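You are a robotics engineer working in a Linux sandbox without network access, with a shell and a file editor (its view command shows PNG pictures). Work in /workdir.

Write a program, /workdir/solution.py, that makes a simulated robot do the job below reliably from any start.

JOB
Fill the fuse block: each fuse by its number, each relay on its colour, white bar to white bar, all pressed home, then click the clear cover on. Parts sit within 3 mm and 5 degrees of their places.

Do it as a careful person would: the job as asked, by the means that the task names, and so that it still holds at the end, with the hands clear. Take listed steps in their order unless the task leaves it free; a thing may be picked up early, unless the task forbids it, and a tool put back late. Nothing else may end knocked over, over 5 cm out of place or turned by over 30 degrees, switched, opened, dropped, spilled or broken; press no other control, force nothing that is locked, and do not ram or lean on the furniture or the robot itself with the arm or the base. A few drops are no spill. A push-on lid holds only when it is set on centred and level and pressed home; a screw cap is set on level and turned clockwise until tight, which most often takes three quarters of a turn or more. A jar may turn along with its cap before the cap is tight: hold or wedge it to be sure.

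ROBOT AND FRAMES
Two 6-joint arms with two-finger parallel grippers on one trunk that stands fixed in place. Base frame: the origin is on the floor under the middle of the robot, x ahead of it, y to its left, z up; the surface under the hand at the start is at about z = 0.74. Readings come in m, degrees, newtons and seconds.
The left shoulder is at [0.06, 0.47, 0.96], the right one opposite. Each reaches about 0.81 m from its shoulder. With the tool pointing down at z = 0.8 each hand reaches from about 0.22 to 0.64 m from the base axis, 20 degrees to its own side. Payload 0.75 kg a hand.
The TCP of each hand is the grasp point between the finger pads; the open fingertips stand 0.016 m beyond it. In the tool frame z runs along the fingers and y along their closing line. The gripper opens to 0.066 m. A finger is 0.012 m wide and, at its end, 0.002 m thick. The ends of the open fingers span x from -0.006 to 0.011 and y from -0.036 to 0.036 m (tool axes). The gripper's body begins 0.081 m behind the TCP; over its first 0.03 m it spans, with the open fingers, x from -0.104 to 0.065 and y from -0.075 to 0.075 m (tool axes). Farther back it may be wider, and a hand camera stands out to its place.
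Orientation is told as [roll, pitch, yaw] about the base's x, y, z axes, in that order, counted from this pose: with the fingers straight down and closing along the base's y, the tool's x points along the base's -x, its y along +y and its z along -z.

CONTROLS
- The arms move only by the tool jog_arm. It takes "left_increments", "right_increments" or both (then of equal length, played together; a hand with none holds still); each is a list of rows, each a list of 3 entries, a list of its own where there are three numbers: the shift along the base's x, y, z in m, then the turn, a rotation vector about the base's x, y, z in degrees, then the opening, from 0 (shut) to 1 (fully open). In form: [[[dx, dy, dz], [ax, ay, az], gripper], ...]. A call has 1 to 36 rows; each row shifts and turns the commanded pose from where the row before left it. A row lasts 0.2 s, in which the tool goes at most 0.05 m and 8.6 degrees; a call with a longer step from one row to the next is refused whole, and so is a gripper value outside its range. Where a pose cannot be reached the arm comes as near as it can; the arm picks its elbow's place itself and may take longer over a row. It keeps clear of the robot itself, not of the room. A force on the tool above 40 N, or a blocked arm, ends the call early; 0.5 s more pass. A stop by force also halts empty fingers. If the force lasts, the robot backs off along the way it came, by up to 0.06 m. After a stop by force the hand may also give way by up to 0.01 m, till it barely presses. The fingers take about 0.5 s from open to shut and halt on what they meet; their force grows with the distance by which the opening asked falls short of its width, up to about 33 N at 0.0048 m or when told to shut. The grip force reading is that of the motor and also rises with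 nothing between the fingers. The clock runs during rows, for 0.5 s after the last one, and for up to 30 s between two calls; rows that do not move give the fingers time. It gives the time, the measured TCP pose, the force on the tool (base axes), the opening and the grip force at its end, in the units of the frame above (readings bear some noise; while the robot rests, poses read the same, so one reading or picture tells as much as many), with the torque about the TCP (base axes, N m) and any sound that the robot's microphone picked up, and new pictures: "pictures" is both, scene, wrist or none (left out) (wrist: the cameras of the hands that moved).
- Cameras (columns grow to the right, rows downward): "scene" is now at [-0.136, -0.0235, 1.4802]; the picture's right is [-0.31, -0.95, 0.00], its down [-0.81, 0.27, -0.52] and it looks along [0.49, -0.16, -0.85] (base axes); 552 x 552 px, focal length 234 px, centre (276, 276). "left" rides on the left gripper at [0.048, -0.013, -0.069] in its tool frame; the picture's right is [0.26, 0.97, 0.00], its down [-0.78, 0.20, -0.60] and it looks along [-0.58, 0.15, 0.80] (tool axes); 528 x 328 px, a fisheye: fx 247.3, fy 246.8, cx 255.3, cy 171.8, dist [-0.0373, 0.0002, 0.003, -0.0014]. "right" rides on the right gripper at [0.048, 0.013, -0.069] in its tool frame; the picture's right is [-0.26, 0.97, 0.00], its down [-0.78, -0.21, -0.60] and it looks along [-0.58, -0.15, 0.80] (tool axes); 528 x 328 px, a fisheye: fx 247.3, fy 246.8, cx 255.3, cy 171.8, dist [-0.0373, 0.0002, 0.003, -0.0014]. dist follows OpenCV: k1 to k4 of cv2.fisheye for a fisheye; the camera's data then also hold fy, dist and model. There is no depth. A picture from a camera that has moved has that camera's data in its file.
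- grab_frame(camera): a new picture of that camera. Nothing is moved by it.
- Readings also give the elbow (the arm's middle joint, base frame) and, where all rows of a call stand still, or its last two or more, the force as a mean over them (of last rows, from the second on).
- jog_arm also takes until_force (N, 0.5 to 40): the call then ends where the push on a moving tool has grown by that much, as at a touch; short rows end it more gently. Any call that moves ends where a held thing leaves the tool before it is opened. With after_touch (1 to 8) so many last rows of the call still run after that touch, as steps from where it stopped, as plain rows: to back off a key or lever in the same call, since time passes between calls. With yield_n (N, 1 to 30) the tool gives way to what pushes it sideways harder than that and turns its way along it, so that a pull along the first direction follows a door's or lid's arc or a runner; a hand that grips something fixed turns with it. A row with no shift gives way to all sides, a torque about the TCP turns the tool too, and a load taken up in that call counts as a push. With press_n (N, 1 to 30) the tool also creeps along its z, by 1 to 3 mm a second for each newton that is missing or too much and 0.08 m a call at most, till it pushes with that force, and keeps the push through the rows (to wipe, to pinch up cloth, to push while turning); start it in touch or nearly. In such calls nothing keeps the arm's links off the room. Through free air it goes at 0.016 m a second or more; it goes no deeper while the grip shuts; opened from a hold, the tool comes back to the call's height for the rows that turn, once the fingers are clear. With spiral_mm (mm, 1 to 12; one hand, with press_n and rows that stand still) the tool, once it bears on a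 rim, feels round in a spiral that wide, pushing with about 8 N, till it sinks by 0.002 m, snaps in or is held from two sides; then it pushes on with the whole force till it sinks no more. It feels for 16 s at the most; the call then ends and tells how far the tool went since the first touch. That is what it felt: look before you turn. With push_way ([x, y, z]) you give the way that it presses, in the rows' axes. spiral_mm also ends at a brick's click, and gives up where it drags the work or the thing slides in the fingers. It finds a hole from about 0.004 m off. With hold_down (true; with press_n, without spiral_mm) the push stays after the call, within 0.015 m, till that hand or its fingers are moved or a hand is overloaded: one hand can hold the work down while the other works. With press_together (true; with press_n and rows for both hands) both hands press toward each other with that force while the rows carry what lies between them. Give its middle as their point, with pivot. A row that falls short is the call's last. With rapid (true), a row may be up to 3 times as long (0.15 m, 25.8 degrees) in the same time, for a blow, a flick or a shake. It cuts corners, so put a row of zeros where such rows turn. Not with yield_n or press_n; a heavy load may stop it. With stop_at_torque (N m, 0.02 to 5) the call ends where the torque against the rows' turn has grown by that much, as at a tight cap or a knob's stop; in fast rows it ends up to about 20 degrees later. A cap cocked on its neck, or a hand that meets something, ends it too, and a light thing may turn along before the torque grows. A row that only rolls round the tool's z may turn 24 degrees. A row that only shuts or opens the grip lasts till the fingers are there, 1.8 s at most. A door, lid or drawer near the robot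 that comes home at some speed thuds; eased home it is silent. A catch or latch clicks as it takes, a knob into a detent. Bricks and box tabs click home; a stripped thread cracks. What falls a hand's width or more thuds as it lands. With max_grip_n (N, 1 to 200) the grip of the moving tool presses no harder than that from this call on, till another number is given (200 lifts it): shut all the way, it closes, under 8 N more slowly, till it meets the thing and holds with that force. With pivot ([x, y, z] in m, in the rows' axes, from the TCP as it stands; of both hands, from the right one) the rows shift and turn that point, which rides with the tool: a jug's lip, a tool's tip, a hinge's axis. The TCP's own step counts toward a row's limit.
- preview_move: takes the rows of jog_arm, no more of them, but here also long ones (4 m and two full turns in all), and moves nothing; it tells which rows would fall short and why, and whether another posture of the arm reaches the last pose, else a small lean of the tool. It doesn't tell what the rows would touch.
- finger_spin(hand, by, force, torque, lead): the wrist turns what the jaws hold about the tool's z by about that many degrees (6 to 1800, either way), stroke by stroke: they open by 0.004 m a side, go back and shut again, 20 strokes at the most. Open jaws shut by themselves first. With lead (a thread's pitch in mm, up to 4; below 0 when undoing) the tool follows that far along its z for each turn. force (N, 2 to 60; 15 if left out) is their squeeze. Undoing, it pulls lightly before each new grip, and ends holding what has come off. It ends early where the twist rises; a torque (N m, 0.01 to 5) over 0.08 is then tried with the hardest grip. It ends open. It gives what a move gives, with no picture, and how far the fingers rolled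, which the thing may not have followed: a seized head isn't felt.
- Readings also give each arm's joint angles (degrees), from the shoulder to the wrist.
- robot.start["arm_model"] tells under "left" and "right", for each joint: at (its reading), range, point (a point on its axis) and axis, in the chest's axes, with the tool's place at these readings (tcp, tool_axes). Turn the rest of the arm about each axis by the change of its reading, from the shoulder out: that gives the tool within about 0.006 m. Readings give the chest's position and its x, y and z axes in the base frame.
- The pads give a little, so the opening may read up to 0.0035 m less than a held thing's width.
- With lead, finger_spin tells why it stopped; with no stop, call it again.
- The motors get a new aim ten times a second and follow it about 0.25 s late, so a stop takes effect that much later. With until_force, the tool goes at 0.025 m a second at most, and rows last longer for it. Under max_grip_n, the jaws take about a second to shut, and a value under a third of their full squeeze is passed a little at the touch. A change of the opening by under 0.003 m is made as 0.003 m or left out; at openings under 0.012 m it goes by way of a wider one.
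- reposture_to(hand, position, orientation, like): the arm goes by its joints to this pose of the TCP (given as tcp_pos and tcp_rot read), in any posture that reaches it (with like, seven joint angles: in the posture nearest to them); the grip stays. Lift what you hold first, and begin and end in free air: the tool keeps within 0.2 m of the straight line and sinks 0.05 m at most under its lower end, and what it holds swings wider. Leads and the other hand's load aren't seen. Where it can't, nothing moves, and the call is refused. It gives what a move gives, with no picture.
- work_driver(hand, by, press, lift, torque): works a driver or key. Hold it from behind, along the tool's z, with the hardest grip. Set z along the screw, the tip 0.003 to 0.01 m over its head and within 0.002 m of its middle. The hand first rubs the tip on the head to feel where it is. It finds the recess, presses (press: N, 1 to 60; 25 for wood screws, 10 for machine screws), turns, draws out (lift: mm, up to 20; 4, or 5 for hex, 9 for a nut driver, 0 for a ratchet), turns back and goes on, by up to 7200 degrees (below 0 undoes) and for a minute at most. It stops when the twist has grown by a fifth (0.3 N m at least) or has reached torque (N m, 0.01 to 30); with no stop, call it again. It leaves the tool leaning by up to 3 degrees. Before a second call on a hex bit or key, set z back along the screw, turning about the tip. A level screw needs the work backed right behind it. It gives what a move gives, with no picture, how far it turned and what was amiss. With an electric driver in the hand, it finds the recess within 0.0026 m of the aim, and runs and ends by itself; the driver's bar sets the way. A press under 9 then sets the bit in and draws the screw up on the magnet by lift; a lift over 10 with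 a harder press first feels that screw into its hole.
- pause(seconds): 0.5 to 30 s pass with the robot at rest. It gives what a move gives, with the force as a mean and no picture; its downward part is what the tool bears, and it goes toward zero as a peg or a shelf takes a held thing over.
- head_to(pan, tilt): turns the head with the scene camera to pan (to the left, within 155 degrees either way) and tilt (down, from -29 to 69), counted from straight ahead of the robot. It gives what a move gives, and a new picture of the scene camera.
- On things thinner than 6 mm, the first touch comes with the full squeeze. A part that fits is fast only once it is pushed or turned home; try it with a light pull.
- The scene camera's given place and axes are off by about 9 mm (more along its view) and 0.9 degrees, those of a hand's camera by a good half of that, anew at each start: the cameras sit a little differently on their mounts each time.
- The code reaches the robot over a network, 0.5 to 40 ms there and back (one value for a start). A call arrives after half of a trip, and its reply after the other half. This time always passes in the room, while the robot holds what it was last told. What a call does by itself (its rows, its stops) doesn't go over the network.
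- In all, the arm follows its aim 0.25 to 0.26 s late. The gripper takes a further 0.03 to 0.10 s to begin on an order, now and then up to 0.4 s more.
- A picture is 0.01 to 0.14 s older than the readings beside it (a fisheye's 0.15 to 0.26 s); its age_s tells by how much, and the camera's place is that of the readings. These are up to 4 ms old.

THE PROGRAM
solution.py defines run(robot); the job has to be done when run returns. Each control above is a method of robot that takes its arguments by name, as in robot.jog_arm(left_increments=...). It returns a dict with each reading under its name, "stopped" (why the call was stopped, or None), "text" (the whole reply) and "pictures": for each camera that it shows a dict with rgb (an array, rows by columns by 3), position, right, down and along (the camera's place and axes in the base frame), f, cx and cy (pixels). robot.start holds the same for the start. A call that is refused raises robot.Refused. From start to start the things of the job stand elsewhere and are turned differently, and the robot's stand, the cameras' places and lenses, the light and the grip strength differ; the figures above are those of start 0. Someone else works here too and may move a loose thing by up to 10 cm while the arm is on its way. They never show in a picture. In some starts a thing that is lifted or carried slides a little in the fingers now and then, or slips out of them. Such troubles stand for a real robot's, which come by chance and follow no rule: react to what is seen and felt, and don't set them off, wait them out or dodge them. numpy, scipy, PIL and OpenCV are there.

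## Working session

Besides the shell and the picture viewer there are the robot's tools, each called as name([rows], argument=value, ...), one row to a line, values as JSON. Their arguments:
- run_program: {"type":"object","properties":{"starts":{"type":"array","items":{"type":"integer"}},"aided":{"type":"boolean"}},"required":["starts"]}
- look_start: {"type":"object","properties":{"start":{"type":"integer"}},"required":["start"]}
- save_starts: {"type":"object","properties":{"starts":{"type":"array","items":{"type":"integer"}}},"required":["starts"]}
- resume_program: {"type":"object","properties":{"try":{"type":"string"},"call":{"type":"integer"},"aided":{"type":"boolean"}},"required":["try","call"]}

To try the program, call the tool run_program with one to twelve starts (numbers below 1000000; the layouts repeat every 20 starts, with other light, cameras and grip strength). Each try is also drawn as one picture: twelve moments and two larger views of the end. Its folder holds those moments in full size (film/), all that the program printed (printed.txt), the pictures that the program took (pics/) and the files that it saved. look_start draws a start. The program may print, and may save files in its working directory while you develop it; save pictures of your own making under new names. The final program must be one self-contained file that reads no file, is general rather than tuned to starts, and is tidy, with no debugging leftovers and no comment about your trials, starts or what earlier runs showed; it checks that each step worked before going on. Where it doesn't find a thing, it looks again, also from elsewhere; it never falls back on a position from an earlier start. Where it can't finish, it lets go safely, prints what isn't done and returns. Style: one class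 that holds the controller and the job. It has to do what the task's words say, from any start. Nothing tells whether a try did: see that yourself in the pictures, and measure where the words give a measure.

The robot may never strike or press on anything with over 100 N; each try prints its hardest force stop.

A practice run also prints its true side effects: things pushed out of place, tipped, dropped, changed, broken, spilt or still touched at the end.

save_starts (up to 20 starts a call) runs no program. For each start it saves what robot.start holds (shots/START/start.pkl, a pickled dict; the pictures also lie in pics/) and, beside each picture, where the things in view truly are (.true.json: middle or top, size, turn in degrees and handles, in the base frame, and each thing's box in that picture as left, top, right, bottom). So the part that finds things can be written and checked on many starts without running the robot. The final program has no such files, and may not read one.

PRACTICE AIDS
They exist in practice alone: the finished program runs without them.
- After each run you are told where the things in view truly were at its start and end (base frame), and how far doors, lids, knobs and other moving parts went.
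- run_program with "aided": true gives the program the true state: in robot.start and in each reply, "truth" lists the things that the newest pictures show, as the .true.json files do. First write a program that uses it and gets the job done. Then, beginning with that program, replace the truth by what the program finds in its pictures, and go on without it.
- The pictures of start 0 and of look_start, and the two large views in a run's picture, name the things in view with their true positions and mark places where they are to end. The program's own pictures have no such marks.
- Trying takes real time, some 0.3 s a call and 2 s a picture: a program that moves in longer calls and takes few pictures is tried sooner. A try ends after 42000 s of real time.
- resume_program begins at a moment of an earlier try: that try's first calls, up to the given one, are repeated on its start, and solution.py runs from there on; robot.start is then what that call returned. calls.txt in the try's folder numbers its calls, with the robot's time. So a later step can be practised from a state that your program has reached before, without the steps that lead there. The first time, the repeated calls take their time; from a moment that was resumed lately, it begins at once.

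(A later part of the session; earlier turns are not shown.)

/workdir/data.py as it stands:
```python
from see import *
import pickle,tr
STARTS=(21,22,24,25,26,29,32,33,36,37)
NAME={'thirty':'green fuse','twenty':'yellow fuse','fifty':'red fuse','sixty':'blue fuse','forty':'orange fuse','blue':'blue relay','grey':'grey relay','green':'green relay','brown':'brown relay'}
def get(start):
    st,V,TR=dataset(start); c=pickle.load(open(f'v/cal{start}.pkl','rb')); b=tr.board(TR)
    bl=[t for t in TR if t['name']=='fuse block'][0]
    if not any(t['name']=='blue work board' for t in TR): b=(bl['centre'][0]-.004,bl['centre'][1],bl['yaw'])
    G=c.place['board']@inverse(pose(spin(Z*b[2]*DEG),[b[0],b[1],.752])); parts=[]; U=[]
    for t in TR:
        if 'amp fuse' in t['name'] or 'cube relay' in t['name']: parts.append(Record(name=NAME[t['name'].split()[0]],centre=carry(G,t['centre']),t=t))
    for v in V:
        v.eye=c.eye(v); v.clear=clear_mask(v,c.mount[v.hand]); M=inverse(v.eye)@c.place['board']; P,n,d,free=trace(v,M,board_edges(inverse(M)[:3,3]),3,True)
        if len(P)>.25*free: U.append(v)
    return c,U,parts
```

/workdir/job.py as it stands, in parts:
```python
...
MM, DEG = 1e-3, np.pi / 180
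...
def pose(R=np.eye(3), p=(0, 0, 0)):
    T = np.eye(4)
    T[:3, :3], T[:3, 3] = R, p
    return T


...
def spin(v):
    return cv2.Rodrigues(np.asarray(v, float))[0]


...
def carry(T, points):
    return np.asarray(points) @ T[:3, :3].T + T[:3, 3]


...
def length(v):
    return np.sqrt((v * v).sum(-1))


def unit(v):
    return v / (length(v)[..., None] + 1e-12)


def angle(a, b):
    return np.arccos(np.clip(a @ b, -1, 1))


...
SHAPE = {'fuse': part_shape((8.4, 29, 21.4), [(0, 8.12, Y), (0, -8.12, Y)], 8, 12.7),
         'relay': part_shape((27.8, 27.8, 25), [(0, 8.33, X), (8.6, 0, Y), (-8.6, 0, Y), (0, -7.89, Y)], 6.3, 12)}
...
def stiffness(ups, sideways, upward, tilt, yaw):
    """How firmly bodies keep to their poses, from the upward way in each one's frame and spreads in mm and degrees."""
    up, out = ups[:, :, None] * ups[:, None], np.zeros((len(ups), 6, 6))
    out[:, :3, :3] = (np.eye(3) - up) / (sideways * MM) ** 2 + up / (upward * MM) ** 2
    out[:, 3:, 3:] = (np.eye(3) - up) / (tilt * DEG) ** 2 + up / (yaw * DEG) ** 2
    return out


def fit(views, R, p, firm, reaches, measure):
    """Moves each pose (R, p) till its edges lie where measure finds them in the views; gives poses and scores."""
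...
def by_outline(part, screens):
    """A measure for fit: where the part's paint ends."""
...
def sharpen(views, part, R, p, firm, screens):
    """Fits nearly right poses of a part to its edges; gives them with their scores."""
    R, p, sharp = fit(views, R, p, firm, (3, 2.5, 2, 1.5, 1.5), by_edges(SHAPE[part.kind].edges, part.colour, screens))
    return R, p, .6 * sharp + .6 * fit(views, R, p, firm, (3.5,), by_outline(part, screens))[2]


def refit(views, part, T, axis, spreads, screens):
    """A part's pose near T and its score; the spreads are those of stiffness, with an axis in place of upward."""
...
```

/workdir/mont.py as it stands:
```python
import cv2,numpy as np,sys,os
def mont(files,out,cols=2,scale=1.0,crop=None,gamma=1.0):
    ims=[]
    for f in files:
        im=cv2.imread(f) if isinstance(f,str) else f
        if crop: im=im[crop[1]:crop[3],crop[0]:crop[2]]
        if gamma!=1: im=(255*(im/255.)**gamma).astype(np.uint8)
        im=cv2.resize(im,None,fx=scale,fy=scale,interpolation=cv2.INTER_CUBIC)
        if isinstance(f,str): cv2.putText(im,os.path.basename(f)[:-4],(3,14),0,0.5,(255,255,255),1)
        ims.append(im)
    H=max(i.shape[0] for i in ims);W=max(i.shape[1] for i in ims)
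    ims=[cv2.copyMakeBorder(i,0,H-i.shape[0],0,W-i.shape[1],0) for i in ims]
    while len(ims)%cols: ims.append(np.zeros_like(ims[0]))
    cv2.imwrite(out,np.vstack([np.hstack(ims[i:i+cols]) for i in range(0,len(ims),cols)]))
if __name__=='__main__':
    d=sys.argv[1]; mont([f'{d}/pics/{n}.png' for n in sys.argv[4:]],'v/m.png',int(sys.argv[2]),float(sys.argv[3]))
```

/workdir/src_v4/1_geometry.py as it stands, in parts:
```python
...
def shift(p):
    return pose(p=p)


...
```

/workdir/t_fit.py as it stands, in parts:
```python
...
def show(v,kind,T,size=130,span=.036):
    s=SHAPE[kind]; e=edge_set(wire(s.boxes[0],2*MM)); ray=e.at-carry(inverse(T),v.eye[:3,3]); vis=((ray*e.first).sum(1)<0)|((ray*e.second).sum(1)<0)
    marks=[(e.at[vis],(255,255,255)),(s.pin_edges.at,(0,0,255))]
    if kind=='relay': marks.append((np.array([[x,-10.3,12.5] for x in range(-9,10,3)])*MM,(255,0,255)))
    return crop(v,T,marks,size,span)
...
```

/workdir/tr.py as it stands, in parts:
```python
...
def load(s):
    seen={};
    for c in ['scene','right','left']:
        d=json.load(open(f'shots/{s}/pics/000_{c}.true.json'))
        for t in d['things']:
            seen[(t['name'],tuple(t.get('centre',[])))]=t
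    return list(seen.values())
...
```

```bash
cd /workdir && cat > vc.py <<'E'
"""vc.py RUN:n ... : all views of these refits with the prior (red) and the fit (overlay)"""
import pickle,sys,cv2
from job import *
from t_fit import show
ims=[]
for a in sys.argv[1:]:
    run,n=a.split(':'); views,part,T,axis,spreads,screens,who,tr=pickle.load(open(f'runs/{run}/crops/{int(n):04d}.pkl','rb'))
    U,sc=refit(views,part,T,axis,spreads,screens)
    for v in views:
        im=show(v,part.kind,U,250,.04); cv2.putText(im,'%s %s %.2f'%(a[9:],who[:7],sc),(2,12),0,.45,(255,255,255)); ims.append(im)
ims+=[ims[0]*0]*(-len(ims)%5)
cv2.imwrite('v/m.png',np.vstack([np.hstack(ims[i:i+5]) for i in range(0,len(ims),5)]))
E
python3 vc.py 028_start120:478 028_start120:490 028_start120:492 028_start120:413 028_start120:426 028_start120:406 028_start120:216 028_start120:218 028_start136:222 028_start136:224 028_start122:273
```

```text
(no output)
```

View /workdir/v/m.png

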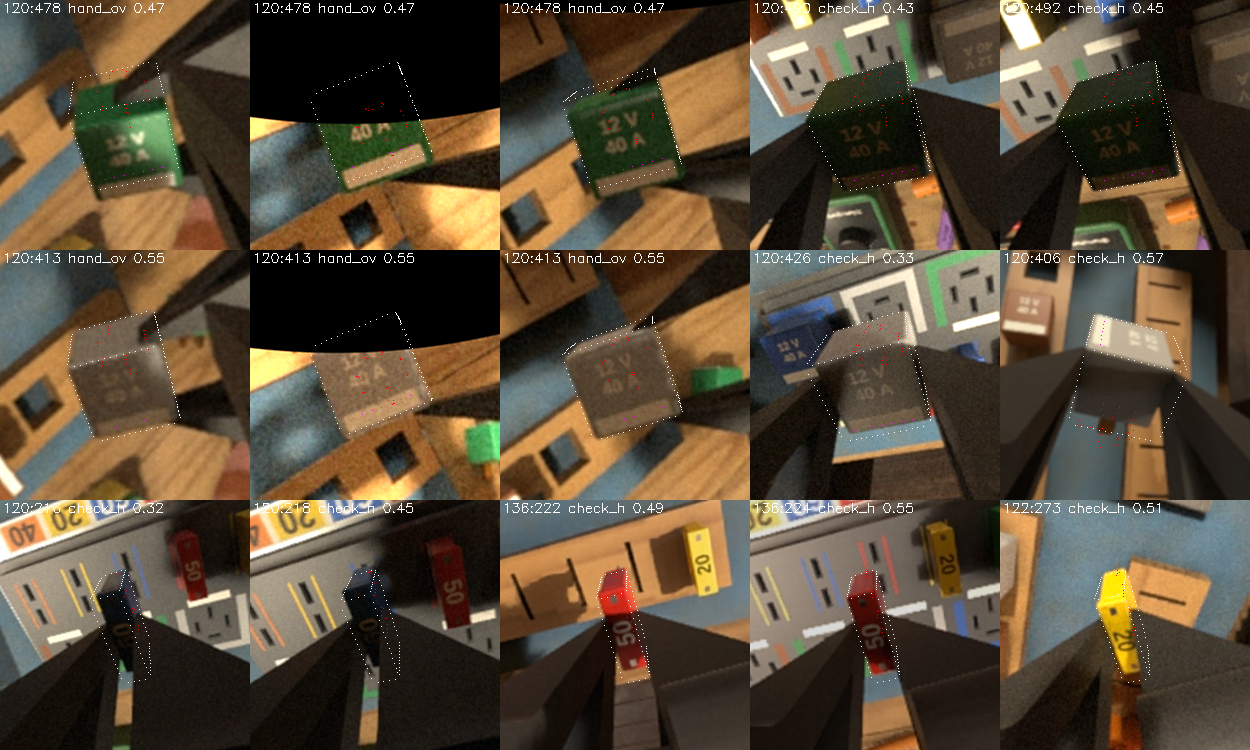

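```bash
cd /workdir && cat > t_ho.py <<'E'
import pickle,glob,sys,time,os
from job import *
import job
np.set_printoptions(suppress=True,precision=1,linewidth=160)
def load(who_,runs=('028','023')):
    out=[]
    for pre in runs:
      for d in sorted(glob.glob(f'runs/{pre}_start*')):
        for f in sorted(glob.glob(d+'/crops/*.pkl')):
            if who_=='hand_over' and os.path.getsize(f)<1.5e6 or who_=='check_hold' and os.path.getsize(f)>1.2e6: continue
            views,part,T,axis,spreads,screens,who,tr=pickle.load(open(f,'rb'))
            if who!=who_ or not tr: continue
            c=carry(T,[0,0,-SHAPE[part.kind].pin_length/2]); t=min(tr,key=lambda t:length(c-t['centre']))
            if length(c-t['centre'])<.03: yield Record(run=d[5:],n=f[-8:-4],views=views,part=part,T=T,axis=axis,spreads=spreads,t=t)
def err(r,U): return (carry(U,[0,0,-SHAPE[r.part.kind].pin_length/2])-r.t['centre'])/MM
def refit2(views,part,T,axis,spreads,screens,starts):
    R = np.array([spin(axis * turn * spreads[3] * DEG) @ T[:3, :3] for turn in (0, 0, -2, 2)+(0,)*len(starts)])
    p, firm, ray = np.tile(T[:3, 3], (len(R), 1)), stiffness(axis @ R, *spreads), (T[:3, 3] - views[0].eye[:3, 3]) @ R
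    flat = firm + stiffness(unit(ray), 100, .2, .5, 100)
    reach = 3 * spreads[0] * MM * views[0].focal[0] / length(ray[0]) + 3
    R[1:4], p[1:4], _ = fit(views, R[1:4], p[1:4], flat[1:4], np.geomspace(reach, 4, 5), by_outline(part, screens))
    p[4:]+=starts
    R, p, score = sharpen(views, part, R, p, firm, screens)
    return [pose(a,b) for a,b in zip(R,p)],score
if __name__=='__main__':
    res=[]; t0=time.time()
    for r in load('hand_over'):
        st=np.array([[x,y,z] for x in(-1,0,1) for y in(-1,0,1) for z in(-1,0,1) if 0<abs(x)+abs(y)+abs(z)<3])*3.5*MM@r.T[:3,:3].T
        Us,sc=refit2(r.views,r.part,r.T,r.axis,r.spreads,[],st)
        res.append((r.run,r.n,r.part.name,np.array([err(r,U) for U in Us]),sc,np.array([angle(U[:3,2],Z)/DEG-r.t['tilt'] for U in Us]),err(r,r.T)))
    pickle.dump(res,open('v/ho.pkl','wb')); print(len(res),time.time()-t0)
E
python3 t_ho.py; cat > t_ho2.py <<'E'
import pickle,numpy as np
res=pickle.load(open('v/ho.pkl','rb'))
def ev(bonus,show=False):
    ks=[np.argmax(r[4]+bonus) for r in res]; E=np.array([r[3][k] for r,k in zip(res,ks)]); runs=np.array([r[0] for r in res])
    D=np.array([e-np.median(E[runs==u],0) for e,u in zip(E,runs)]); d=np.linalg.norm(D,axis=1)
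    print(np.round(np.percentile(d,[50,75,90,95,100]),1),(d>3).sum(),'tilt',np.round(np.percentile(np.abs([r[5][k] for r,k in zip(res,ks)]),[50,90,100]),1))
    if show:
        for r,k,x,dd in zip(res,ks,D,d):
            if dd>2.6: print('  ',r[0],r[1],r[2],k,np.round(x,1),'sc %.2f'%r[4][k],'best4 %.2f'%r[4][:4].max())
ev(np.r_[.09,.04,0,0,[-9]*18],True)
for b in (0,.04,.09): ev(np.r_[.09,.04,0,0,[b]*18])
ev(np.zeros(22),True)
E
python3 t_ho2.py
```

```text
137 8.487714290618896
[0.8 1.5 2.3 3.7 5.8] 11 tilt [0.6 1.8 9.2]
   028_start120 0478 green relay 3 [-2.4  3.9 -3. ] sc 0.47 best4 0.47
   028_start121 0083 green fuse 1 [-0.3 -2.5  2.6] sc 0.70 best4 0.70
   028_start126 0223 blue fuse 0 [-0.1 -2.9  1.9] sc 0.52 best4 0.59
   028_start129 0063 green fuse 1 [ 1.4 -2.4  2.7] sc 0.61 best4 0.61
   028_start136 0395 orange fuse 0 [ 0.  -3.9  3.7] sc 0.61 best4 0.64
   023_start101 0180 blue fuse 1 [-0.5 -1.9  2.2] sc 0.54 best4 0.54
   023_start103 0235 blue fuse 0 [ 0.1 -3.2  2.9] sc 0.52 best4 0.55
   023_start104 0235 blue fuse 1 [0.  0.4 3.3] sc 0.60 best4 0.63
   023_start105 0204 blue fuse 1 [-1.6 -1.3  3.9] sc 0.69 best4 0.70
   023_start108 0070 green fuse 1 [ 0.  -1.7  3.2] sc 0.68 best4 0.68
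   023_start108 0498 green relay 3 [-5.8  0.3 -0.2] sc 0.57 best4 0.57
   023_start119 0216 blue fuse 1 [ 1.1 -3.1  2.4] sc 0.51 best4 0.55
[0.8 1.5 2.4 3.5 5.4] 10 tilt [0.6 1.8 9.2]
[0.8 1.4 2.2 3.7 8.5] 8 tilt [0.6 1.8 9.2]
[1.1 1.9 3.  4.  8.5] 15 tilt [ 0.6  1.7 10.8]
[1.  1.6 2.4 2.9 5.3] 7 tilt [1.  2.6 9.5]
   028_start121 0083 green fuse 1 [-0.8 -2.8  3.2] sc 0.70 best4 0.70
   028_start122 0350 yellow fuse 2 [-1.6 -1.3  2. ] sc 0.68 best4 0.68
   028_start129 0063 green fuse 1 [ 1.2 -2.4  2.6] sc 0.61 best4 0.61
   028_start136 0395 orange fuse 2 [ 0.1 -2.8  2.2] sc 0.64 best4 0.64
   028_start138 0089 green fuse 2 [-1.1 -1.8  1.7] sc 0.65 best4 0.65
   023_start104 0235 blue fuse 3 [0.3 1.  3. ] sc 0.63 best4 0.63
   023_start105 0204 blue fuse 2 [-2.4 -1.7  4.4] sc 0.70 best4 0.70
   023_start108 0070 green fuse 1 [-0.7 -1.2  3.4] sc 0.68 best4 0.68
   023_start114 0431 orange fuse 1 [-0.8 -2.6  2.3] sc 0.65 best4 0.65
```

```bash
cd /workdir && cat > t_ch.py <<'E'
from t_ho import *
res=[]
for r in load('check_hold',('028',)):
    down=unit(r.axis*r.axis[2]-Z); rr=[refit(r.views,r.part,shift(down*s*MM)@r.T,r.axis,r.spreads,[]) for s in (-4,0,4,8,12)]
    res.append((r.run,r.n,r.part.name,r.views[0].hand,err(r,r.T)@-down,np.array([s for _,s in rr]),np.array([err(r,U) for U,_ in rr]),-down,r.T[2,2]))
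pickle.dump(res,open('v/ch.pkl','wb'))
E
python3 t_ch.py; cat > t_ch2.py <<'E'
import pickle,numpy as np
np.set_printoptions(suppress=True,precision=2,linewidth=160)
res=pickle.load(open('v/ch.pkl','rb')); print(len(res))
for r in res:
    g=r[5][3:].max()-r[5][:3].max(); g0=r[5][3:].max()-r[5][1]
    if r[4]>3.2 or g>.02 or g0>.08: print(r[0][-3:],r[1],r[2],r[3][0],'slid %.1f'%r[4],r[5],'%.2f %.2f'%(g,g0))
E
python3 t_ch2.py
```

```text
608
120 0076 green fuse r slid 4.0 [0.39 0.39 0.52 0.5  0.52] 0.01 0.13
120 0078 green fuse r slid 4.4 [0.53 0.47 0.53 0.56 0.57] 0.04 0.10
120 0168 blue fuse l slid 0.8 [0.34 0.41 0.7  0.73 0.52] 0.03 0.32
120 0170 blue fuse l slid 1.1 [0.37 0.44 0.48 0.61 0.45] 0.14 0.18
120 0216 blue fuse r slid 7.1 [0.36 0.32 0.3  0.23 0.24] -0.12 -0.08
120 0218 blue fuse r slid 7.1 [0.33 0.45 0.46 0.32 0.26] -0.14 -0.13
120 0237 blue fuse r slid 3.7 [0.27 0.38 0.35 0.4  0.32] 0.02 0.02
120 0239 blue fuse r slid 3.5 [0.3  0.36 0.36 0.36 0.3 ] -0.00 -0.00
120 0304 orange fuse r slid -0.4 [0.51 0.57 0.59 0.65 0.39] 0.06 0.08
120 0406 grey relay l slid 9.8 [0.57 0.57 0.52 0.61 0.73] 0.16 0.16
120 0426 grey relay r slid 3.9 [0.41 0.33 0.59 0.71 0.45] 0.12 0.38
120 0428 grey relay r slid 3.3 [0.29 0.35 0.67 0.71 0.35] 0.03 0.36
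120 0609 green relay r slid 3.7 [0.22 0.25 0.35 0.26 0.3 ] -0.04 0.05
120 0611 green relay r slid 3.8 [0.34 0.15 0.29 0.25 0.32] -0.03 0.16
121 0154 red fuse r slid -0.6 [0.42 0.5  0.51 0.54 0.42] 0.03 0.04
121 0281 orange fuse r slid 1.6 [0.45 0.44 0.45 0.49 0.45] 0.04 0.05
122 0273 yellow fuse r slid 6.8 [0.38 0.51 0.62 0.66 0.71] 0.09 0.20
122 0309 yellow fuse r slid 6.2 [0.52 0.55 0.52 0.53 0.53] -0.02 -0.02
123 0076 green fuse l slid 0.5 [0.42 0.61 0.74 0.72 0.75] 0.01 0.15
123 0077 green fuse l slid -0.8 [0.49 0.66 0.75 0.75 0.69] 0.00 0.09
123 0079 green fuse l slid 3.7 [0.33 0.6  0.74 0.7  0.59] -0.04 0.10
123 0130 yellow fuse r slid -0.9 [0.57 0.66 0.61 0.73 0.66] 0.07 0.07
123 0194 blue fuse l slid 0.4 [0.33 0.49 0.68 0.64 0.63] -0.04 0.16
123 0195 blue fuse l slid 0.5 [0.43 0.52 0.69 0.66 0.6 ] -0.03 0.13
123 0252 yellow fuse r slid 0.9 [0.52 0.61 0.63 0.66 0.57] 0.03 0.06
123 0287 orange fuse r slid -0.8 [0.37 0.51 0.57 0.62 0.67] 0.11 0.16
123 0320 blue relay l slid -0.0 [0.73 0.78 0.86 0.9  0.57] 0.04 0.13
123 0373 blue relay r slid 3.5 [0.53 0.86 0.95 0.86 0.47] -0.09 -0.01
126 0137 red fuse r slid -1.1 [0.5  0.56 0.61 0.64 0.62] 0.03 0.08
126 0139 red fuse r slid -0.9 [0.54 0.64 0.6  0.67 0.66] 0.03 0.03
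126 0213 blue fuse l slid 0.5 [0.4  0.47 0.7  0.67 0.51] -0.03 0.20
126 0214 blue fuse l slid 0.7 [0.4  0.48 0.69 0.67 0.5 ] -0.03 0.19
126 0237 blue fuse r slid 3.5 [0.31 0.42 0.44 0.41 0.38] -0.03 -0.01
127 0076 green fuse l slid -0.3 [0.48 0.6  0.74 0.79 0.7 ] 0.05 0.19
127 0077 green fuse l slid -0.5 [0.47 0.65 0.75 0.78 0.68] 0.04 0.13
127 0134 yellow fuse l slid -0.5 [0.52 0.62 0.71 0.72 0.08] 0.01 0.10
127 0254 blue fuse l slid 0.9 [0.72 0.7  0.87 0.86 0.62] -0.01 0.16
127 0278 blue fuse l slid -0.3 [0.43 0.64 0.74 0.74 0.71] 0.01 0.11
127 0279 blue fuse l slid -0.6 [0.51 0.7  0.73 0.75 0.68] 0.02 0.06
127 0300 blue fuse r slid -0.5 [0.56 0.66 0.68 0.66 0.71] 0.03 0.05
127 0410 orange fuse r slid -0.6 [0.45 0.58 0.63 0.57 0.66] 0.03 0.08
127 0412 orange fuse r slid -0.5 [0.52 0.58 0.62 0.64 0.62] 0.03 0.06
127 0443 blue relay l slid -0.8 [0.76 0.77 0.82 0.84 0.8 ] 0.02 0.07
129 0104 yellow fuse r slid -1.9 [0.48 0.63 0.63 0.67 0.62] 0.04 0.04
129 0106 yellow fuse r slid -2.3 [0.45 0.56 0.58 0.71 0.55] 0.14 0.15
129 0108 yellow fuse r slid -1.4 [0.52 0.57 0.59 0.68 0.47] 0.09 0.11
129 0138 red fuse r slid -1.3 [0.64 0.75 0.75 0.82 0.44] 0.07 0.07
129 0167 blue fuse l slid -1.0 [0.56 0.65 0.81 0.78 0.61] -0.03 0.13
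129 0218 blue fuse r slid -0.4 [0.53 0.63 0.67 0.75 0.69] 0.08 0.13
129 0220 blue fuse r slid -1.2 [0.55 0.71 0.65 0.76 0.75] 0.05 0.05
130 0049 green fuse l slid -0.5 [0.52 0.61 0.7  0.71 0.64] 0.01 0.09
130 0051 green fuse l slid -0.1 [0.47 0.63 0.67 0.59 0.7 ] 0.03 0.07
130 0076 green fuse l slid 0.7 [0.31 0.5  0.72 0.68 0.7 ] -0.02 0.20
130 0134 yellow fuse l slid 0.0 [0.49 0.54 0.58 0.6  0.55] 0.02 0.06
130 0253 blue fuse l slid 1.3 [0.32 0.41 0.51 0.57 0.47] 0.06 0.16
130 0254 blue fuse l slid 1.4 [0.32 0.43 0.52 0.52 0.46] -0.00 0.09
130 0334 orange fuse l slid -0.4 [0.76 0.8  0.89 0.89 0.8 ] 0.00 0.09
132 0075 green fuse l slid -0.5 [0.42 0.65 0.72 0.79 0.71] 0.07 0.14
132 0076 green fuse l slid -1.8 [0.52 0.7  0.7  0.76 0.58] 0.06 0.06
132 0104 green fuse r slid -2.6 [0.62 0.68 0.72 0.8  0.53] 0.09 0.12
132 0235 blue fuse l slid -0.2 [0.38 0.54 0.69 0.71 0.71] 0.02 0.17
132 0236 blue fuse l slid -1.1 [0.44 0.61 0.69 0.75 0.67] 0.06 0.14
132 0257 blue fuse r slid 4.4 [0.61 0.65 0.73 0.71 0.58] -0.02 0.07
133 0053 green fuse l slid -1.7 [0.41 0.6  0.57 0.5  0.67] 0.07 0.07
133 0101 green fuse r slid -0.2 [0.47 0.54 0.6  0.69 0.62] 0.09 0.14
133 0103 green fuse r slid -0.5 [0.48 0.57 0.56 0.61 0.54] 0.04 0.04
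133 0194 yellow fuse r slid -1.3 [0.47 0.55 0.51 0.58 0.48] 0.03 0.03
133 0363 blue fuse r slid -0.7 [0.51 0.58 0.59 0.62 0.63] 0.04 0.04
133 0688 green relay l slid -1.6 [0.47 0.56 0.85 0.78 0.57] -0.07 0.22
133 0716 green relay l slid 0.2 [0.43 0.69 0.72 0.78 0.44] 0.06 0.09
136 0053 green fuse l slid 2.9 [0.42 0.48 0.59 0.62 0.55] 0.03 0.14
136 0222 red fuse r slid 8.4 [0.42 0.49 0.49 0.65 0.64] 0.16 0.16
136 0224 red fuse r slid 7.8 [0.42 0.55 0.66 0.73 0.68] 0.07 0.18
136 0226 red fuse r slid 7.5 [0.4  0.51 0.53 0.56 0.61] 0.09 0.11
136 0407 orange fuse r slid 5.6 [0.36 0.52 0.57 0.6  0.53] 0.03 0.08
136 0409 orange fuse r slid 3.9 [0.53 0.55 0.6  0.6  0.47] 0.00 0.05
138 0055 green fuse l slid -0.9 [0.46 0.64 0.62 0.59 0.67] 0.03 0.03
138 0080 green fuse l slid -0.6 [0.48 0.64 0.73 0.73 0.65] 0.00 0.09
138 0101 green fuse r slid 0.6 [0.42 0.42 0.49 0.53 0.48] 0.04 0.11
138 0162 red fuse r slid -1.1 [0.6  0.68 0.77 0.77 0.46] -0.00 0.09
138 0249 yellow fuse r slid -1.2 [0.53 0.57 0.71 0.69 0.58] -0.03 0.12
138 0251 yellow fuse r slid -0.7 [0.48 0.55 0.67 0.66 0.54] -0.01 0.11
138 0336 orange fuse r slid -1.2 [0.45 0.54 0.58 0.62 0.43] 0.03 0.07
```

```bash
cd /workdir; ls; wc -l src/*.py job.py; cat solution.py
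```

```text
__pycache__
alltruth.txt
an1.py
an2.py
an3.py
an4.py
arm.py
blk.py
build.sh
cl.py
core.py
crops.py
data.py
dev.py
e1.py
ed.py
ex.py
exp_guard.py
exp_ins1.py
fitarm.py
fitblk.py
fitboard.py
fitfing.py
geo.py
jl.py
jl2.py
jl3.py
jl4.py
job.py
job_v4.py
kin.py
lg.sh
mont.py
oor.py
parts.py
pics
plot.py
rackgeo.py
runs
see.py
shots
show.py
sm.py
solution.py
src
src_v1
src_v2
src_v3
src_v4
start0
stiff.py
sv.py
t_bar.py
t_bar2.py
t_base.py
t_blk.py
t_cal.py
t_ch.py
t_ch2.py
t_col.py
t_col2.py
t_cov.py
t_cov2.py
t_crop.py
t_false.py
t_find.py
t_fit.py
t_guard.py
t_guard2.py
t_guard3.py
t_ho.py
t_ho2.py
t_lab.py
t_or.py
t_or2.py
t_pin.py
t_pl.py
t_plan.py
t_post.py
t_scanb.py
t_sh.py
t_show.py
t_sl.py
t_top.py
tr.py
trial.py
v
vc.py
   216 src/1_geometry.py
    85 src/2_things.py
   243 src/3_vision.py
   243 src/4_parts.py
   379 src/5_control.py
   541 src/6_job.py
     4 src/7_end.py
  1711 job.py
  3422 total
import sys; sys.path.insert(0,'/workdir'); import trial
def run(robot): trial.go(robot)
```

```bash
cd /workdir; cat src/1_geometry.py src/2_things.py
```

```text
"""Fills the fuse block with its fuses and relays and clicks the cover on.

The hand cameras first calibrate both arms against the work board and the block. Upright parts are taken from above by
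the right hand. Lying parts are taken by the left hand and handed over, after being laid down anew where need be.
The right hand feels each part into its socket, presses it home and looks whether it sits.

Poses are 4 x 4 matrices in metres. A part's frame has its origin in the middle of its body and z away from its pins.
"""
from contextlib import suppress
from types import SimpleNamespace as Record

import cv2
import numpy as np
from scipy import ndimage
from scipy.spatial.transform import Rotation

MM, DEG = 1e-3, np.pi / 180
X, Y, Z = np.eye(3)


# ---------------------------------------------------------------------------------------------------------- geometry

def pose(R=np.eye(3), p=(0, 0, 0)):
    T = np.eye(4)
    T[:3, :3], T[:3, 3] = R, p
    return T


def shift(p):
    return pose(p=p)


def spin(v):
    return cv2.Rodrigues(np.asarray(v, float))[0]


def rotvec(R):
    return Rotation.from_matrix(R).as_rotvec()


def twist(v):
    return pose(spin(v[3:]), v[:3])


def untwist(T):
    return np.r_[T[:3, 3], rotvec(T[:3, :3])]


def inverse(T):
    return pose(T[:3, :3].T, -T[:3, :3].T @ T[:3, 3])


def carry(T, points):
    return np.asarray(points) @ T[:3, :3].T + T[:3, 3]


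def adjoint(T):
    R = T[:3, :3]
    return np.block([[R, np.cross(T[:3, 3], R.T).T], [np.zeros((3, 3)), R]])


def length(v):
    return np.sqrt((v * v).sum(-1))


def unit(v):
    return v / (length(v)[..., None] + 1e-12)


def angle(a, b):
    return np.arccos(np.clip(a @ b, -1, 1))


def squared_up(R):
    u, _, v = np.linalg.svd(R)
    return u @ v


def lattice(*axes):
    return np.stack(np.meshgrid(*axes, indexing='ij'), -1)


def box(low, high, frame=np.eye(4)):
    """A box between two corners, given in millimetres in a frame."""
    low, high = np.array(low) * MM, np.array(high) * MM
    return Record(pose=frame @ shift((low + high) / 2), half=np.abs(high - low) / 2)


def moved(T, boxes):
    return [Record(pose=T @ b.pose, half=b.half) for b in boxes]


def gap(points, boxes):
    """The distance of each point from the nearest box, below zero inside one."""
    nearest = np.ones(points.shape[:-1])
    for b in boxes:
        out = np.abs(carry(inverse(b.pose), points)) - b.half
        nearest = np.minimum(nearest, length(np.maximum(out, 0)) + np.minimum(out.max(-1), 0))
    return nearest


def behind(points, eye, half):
    """Whether a box about the origin stands between each point and the eye."""
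    a, b = (-half - points) / (eye - points + 1e-12), (half - points) / (eye - points + 1e-12)
    return np.maximum(np.minimum(a, b).max(-1), 0) < np.minimum(np.maximum(a, b).min(-1), 1)


def hidden(points, eye, boxes):
    out = np.zeros(points.shape[:-1], bool)
    for b in boxes:
        T = inverse(b.pose)
        out |= behind(carry(T, points), carry(T, eye), b.half - 1.5 * MM)
    return out


def edge_set(rows):
    """Points on edges, each with its direction, the normals of its two faces and the step of colour across it."""
    return Record(**dict(zip(('at', 'along', 'first', 'second', 'step'), map(np.array, zip(*rows)))))


def wire(b, spacing, step=(0, 0, 0)):
    """Rows for edge_set along the twelve edges of a box that is square to its frame."""
    rows = []
    for along, first, second in ((X, Y, Z), (Y, Z, X), (Z, X, Y)):
        count = max(2, round(2 * b.half @ along / spacing))
        rows += [(b.pose[:3, 3] + b.half * (i * first + j * second + t * along), along, i * first, j * second, step)
                 for i in (-1, 1) for j in (-1, 1) for t in (np.arange(count) + .5) / count * 1.8 - .9]
    return rows


def border(x, y, width, height, spacing, step, sides=(X, -X, Y, -Y), z=0):
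    """Rows for edge_set round a flat rectangle, given in millimetres."""
    rows, half = [], np.array([width, height, 0]) / 2
    for out in sides:
        along = np.cross(Z, out)
        count = max(1, int(2 * half @ np.abs(along) / spacing))
        rows += [(([x, y, z] + half * (out + t * along)) * MM, along, out, out, step)
                 for t in (np.arange(count) + .5) / count * 2 - 1]
    return rows


# ---------------------------------------------------------------------------------------------------------- the robot

SIDE = {'right': 1, 'left': -1}
OTHER = {'right': 'left', 'left': 'right'}
JOINT_POINTS = np.array([[0, 0, 0], [0, 0, 0], [.0595, 0, .3], [.0595, 0, .5], [.0595, 0, .6], [.0595, 0, .7]])
JOINT_RANGE = np.array([[-175, -104, 2, -175, -105, -175], [175, 70, 178, 175, 126, 175]]) * DEG
JOINT_STIFFNESS = np.array([240, 240, 240, 100, 100, 100])  # N m a radian
OPEN = .066
TIP = np.array([3.6, 0, 15.7]) * MM  # the middle between the fingertips, in the tool frame
DOWN = np.diag([-1., 1, -1])  # the tool's axes at roll, pitch and yaw zero
BASE_PLATE = box((-300, -700, 600), (168, 700, 820))
BASE_GUARD = box((-300, -700, 600), (183, 700, 842))  # the arms halt where their readings put them in here


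def shoulder(hand):
    return np.array([.0603, -.47 * SIDE[hand], .96])


def chain(hand, q):
    """The tool's pose at joint angles q, and the six joints' screws."""
    T, screws = shift(shoulder(hand)), []
    for axis, point, turn in zip((SIDE[hand] * Z, Y, Y, SIDE[hand] * Z, Y, SIDE[hand] * Z), JOINT_POINTS, q):
        (a, b, c), (x, y, z), R = T[:3, :3] @ axis, carry(T, point), spin(axis * turn)
        screws.append((y * c - z * b, z * a - x * c, x * b - y * a, a, b, c))
        T = T @ pose(R, point - R @ point)
    return T @ shift([.0595, 0, .7998]), np.array(screws).T


def forward(hand, q):
    return chain(hand, q)[0]


def joints(hand, T):
    """The joint angles, elbow up, that put the tool at T; None beyond the arm's length."""
    wrist = T[:3, 3] - .1998 * T[:3, 2] - shoulder(hand)
    span, upper, fore, side = length(wrist), np.hypot(.0595, .3), .3, SIDE[hand]
    if not .1 < span < upper + fore - .0003:
        return None
    yaw, slope = np.arctan2(wrist[1], wrist[0]), np.arctan2(length(wrist[:2]), wrist[2])
    first = slope - np.arccos((upper ** 2 + span ** 2 - fore ** 2) / (2 * upper * span)) - np.arctan2(.0595, .3)
    second = slope + np.arccos((fore ** 2 + span ** 2 - upper ** 2) / (2 * fore * span))
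    M = (spin(Z * yaw) @ spin(Y * second)).T @ T[:3, :3]
    return np.array([side * yaw, first, second - first, side * np.arctan2(M[1, 2], M[0, 2]), angle(M[2], Z),
                     side * np.arctan2(M[2, 1], -M[2, 0])])


def camera_mount(hand):
    s = SIDE[hand]
    axes = [[-.2565 * s, .9666, 0], [-.776, -.206 * s, -.597], [-.5765, -.153 * s, .8027]]
    return pose(squared_up(np.array(axes).T), [.0477, .0128 * s, -.069])


def finger_points(width, depths, across=2):
    """Points on both fingers at some depths from their tips (mm), in the tool frame."""
    return np.array([[[x, side * (width / 2 / MM + y), 15.7 - d] for d in depths for y in (.103 * d, 1.9 + .446 * d)
                      for x in np.linspace(-1.33 - .365 * d, 8.6 + .196 * d, across)] for side in (-1, 1)]) * MM


GRIPPER_BODY = np.vstack([lattice(*(np.linspace(a, b, 4) for a, b in zip(low, high))).reshape(-1, 3) * MM
                          for low, high in (((-35, -75, -111), (30, 75, -81)), ((35, -35, -100), (68, 35, -64)),
                                            ((-104, -40, -150), (-35, 40, -102)))])


def hand_points(width):
    fingers = finger_points(width, (0, 4, 8, 13, 18, 24, 32, 42, 52, 62, 72, 82), 3)
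    return np.vstack([*fingers, GRIPPER_BODY])


def gripping(approach, closing, tip):
    """The tool pose with its fingertips at a point."""
    R = np.c_[np.cross(closing, approach), closing, approach]
    return pose(R, tip - R @ TIP)


# --------------------------------------------------------------------------------------------------------- the things

# The board's frame lies in the middle of its top, x along it away from the racks, y toward the relay rack.
BOARD_LEVEL, BLOCK_HEIGHT, COVER_HEIGHT = .752, .034, .048
TABLE = box((-900, -125, -60), (360, 600, -12))
BOARD = box((-344.2, -98.9, -20), (344.2, 98.9, 0))
RACKS = [box((-328.1, -70.7, -5), (-141.3, -26, 13.5)), box((-333.4, 24.1, -5), (-132.8, 68.2, 13.5))]
BEYOND = box((-900, 150, -20), (400, 600, 105))  # the cluttered bench behind the board, best kept out of
RACK_PLACES = {'fuse': [(-156.5 - 31 * i, -48.4) for i in range(6)], 'relay': [(-158 - 50 * i, 46) for i in range(4)]}
BLUE_ON_WOOD = np.array([-.75, .1, .65])
BOARD_EDGES = edge_set(border(0, 0, *BOARD.half[:2] * 2 / MM, 6, BLUE_ON_WOOD)
                       + wire(box((-328.1, -70.7, 0), (-141.3, -26, 13.5)), 5 * MM, -BLUE_ON_WOOD)
                       + wire(box((-333.4, 24.1, 0), (-132.8, 68.2, 13.5)), 5 * MM, -BLUE_ON_WOOD))

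# The block's frame lies in the middle of its top, x along the rows, y from the fuses toward the relays.
BLOCK = [box((-110, -68, -34), (110, 54, -27)), box((-95, -47, -34), (95, 47, -12)), box((-90, -42, -34), (90, 42, 0))]
SOCKETS = [('fuse', -75 + 30 * i, -19) for i in range(6)] + [('relay', 45 * i - 67.5, 22.7) for i in range(4)]
LABELS, LABEL_LEVEL = [(x, -57.5, 26, 15.5) for kind, x, _ in SOCKETS if kind == 'fuse'], -25.8
MARKS = {'fuse': {'green': (60, 150, 70), 'yellow': (225, 190, 50), 'red': (205, 65, 60), 'blue': (65, 105, 195),
                  'orange': (235, 135, 65)},
         'relay': {'blue': (65, 105, 195), 'grey': (190, 185, 178), 'green': (60, 150, 70), 'brown': (165, 100, 62)}}
BLOCK_GREY, SLOT_BLACK, BAR_WHITE = (105, 103, 100), (25, 23, 22), (235, 235, 220)

# The cover's frame lies in the middle of its roof.
COVER = [box((-93.5, -45.5, -48), (93.5, 45.5, 0)), box((-30, -7, 0), (30, 7, 16))]
COVER_SEAT = .034  # the roof's height over the block's top
COVER_EDGES = edge_set(wire(COVER[0], 6 * MM) + wire(COVER[1], 4 * MM))

PAINT = {'green': [(46, 118, 44), (56, 116, 64)], 'blue': [(42, 80, 138), (60, 82, 124)], 'yellow': [(205, 162, 34)],
         'red': [(205, 52, 34)], 'orange': [(205, 107, 32)], 'grey': [(212, 196, 172)], 'brown': [(156, 95, 56)],
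         'brass': [(118, 79, 30)]}
GROUND = [(150, 106, 61)] * 7 + [(110, 72, 38)] + [(100, 113, 115)] * 4 + [(92, 88, 80)] * 2 + [(60, 52, 42)]


def part_shape(size, pins, pin_width, pin_length):
    """A part's body and its flat pins, each at (x, y) and wide along an axis; in millimetres."""
    half, rows = np.array(size) / 2, []
    for x, y, wide in pins:
        root, side = np.array([x, y, -half[2]]), wide * pin_width / 2
        rows += [((root + s * side - t * pin_length * Z) * MM, Z, s * wide, s * wide, 0)
                 for s in (-1, 1) for t in (.3, .55, .8)]
        rows += [((root + s * side - pin_length * Z) * MM, wide, -Z, -Z, 0) for s in (-.6, .6)]
    body, pin_edges = box(-half, half), edge_set(rows)
    spread = np.abs(pin_edges.at).max(0) / MM + [.5, .5, 0]
    return Record(half=body.half, pins=pins, pin_width=pin_width, pin_length=pin_length * MM, pin_edges=pin_edges,
                  boxes=[body, box(-spread, [*spread[:2], -half[2]])], outline=edge_set(wire(body, 7 * MM)),
                  edges=edge_set(wire(body, 4.5 * MM)), points=np.vstack([CORNERS * body.half, pin_edges.at]))


SHAPE = {'fuse': part_shape((8.4, 29, 21.4), [(0, 8.12, Y), (0, -8.12, Y)], 8, 12.7),
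         'relay': part_shape((27.8, 27.8, 25), [(0, 8.33, X), (8.6, 0, Y), (-8.6, 0, Y), (0, -7.89, Y)], 6.3, 12)}
QUARTER_TURNS = np.array([pose(spin(Z * turn * DEG)) for turn in range(0, 360, 90)])


def socket_marks(kind, x, y):
    """The coloured stripes or frame round a socket, as rectangles with the sides that show."""
    if kind == 'fuse':
        return [(x + s * 5.8, y, 2.36, 30.2, (X, -X, Y, -Y)) for s in (-1, 1)]
    return [(x + s * 17, y, 5.3, 29, (X, -X, -Y)) for s in (-1, 1)] + [(x, y + 17.1, 28.7, 4.9, (-Y,))]


def block_pattern(colours):
    """The rectangles on the block's top with their colours; marks whose colour is None are left out."""
    out = []
    for (kind, x, y), colour in zip(SOCKETS, colours):
        for dx, dy, wide in SHAPE[kind].pins:
            size = 2.3 + np.abs(wide[:2]) * (SHAPE[kind].pin_width - .6)
            out.append((x + dx, y + dy, *size, (X, -X, Y, -Y), SLOT_BLACK))
        if kind == 'relay':
            out.append((x, y - 16.7, 23.6, 5, (X, -X, Y, -Y), BAR_WHITE))
        if colour is not None:
            out += [(*mark, colour) for mark in socket_marks(kind, x, y)]
    return out


def block_edges(colours):
    """The edges on the block's top, and those of the fuses' numbered labels on its foot."""
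    rows = [row for *place, sides, colour in block_pattern(colours)
            for row in border(*place, 3.5, np.log(np.add(colour, 15) / np.add(BLOCK_GREY, 15)), sides)]
    for label, colour in zip(LABELS, colours):
        if colour is not None:
            rows += border(*label, 3.5, np.log(np.add(colour, 15) / np.add(BAR_WHITE, 15)), z=LABEL_LEVEL)
    return edge_set(rows)
```

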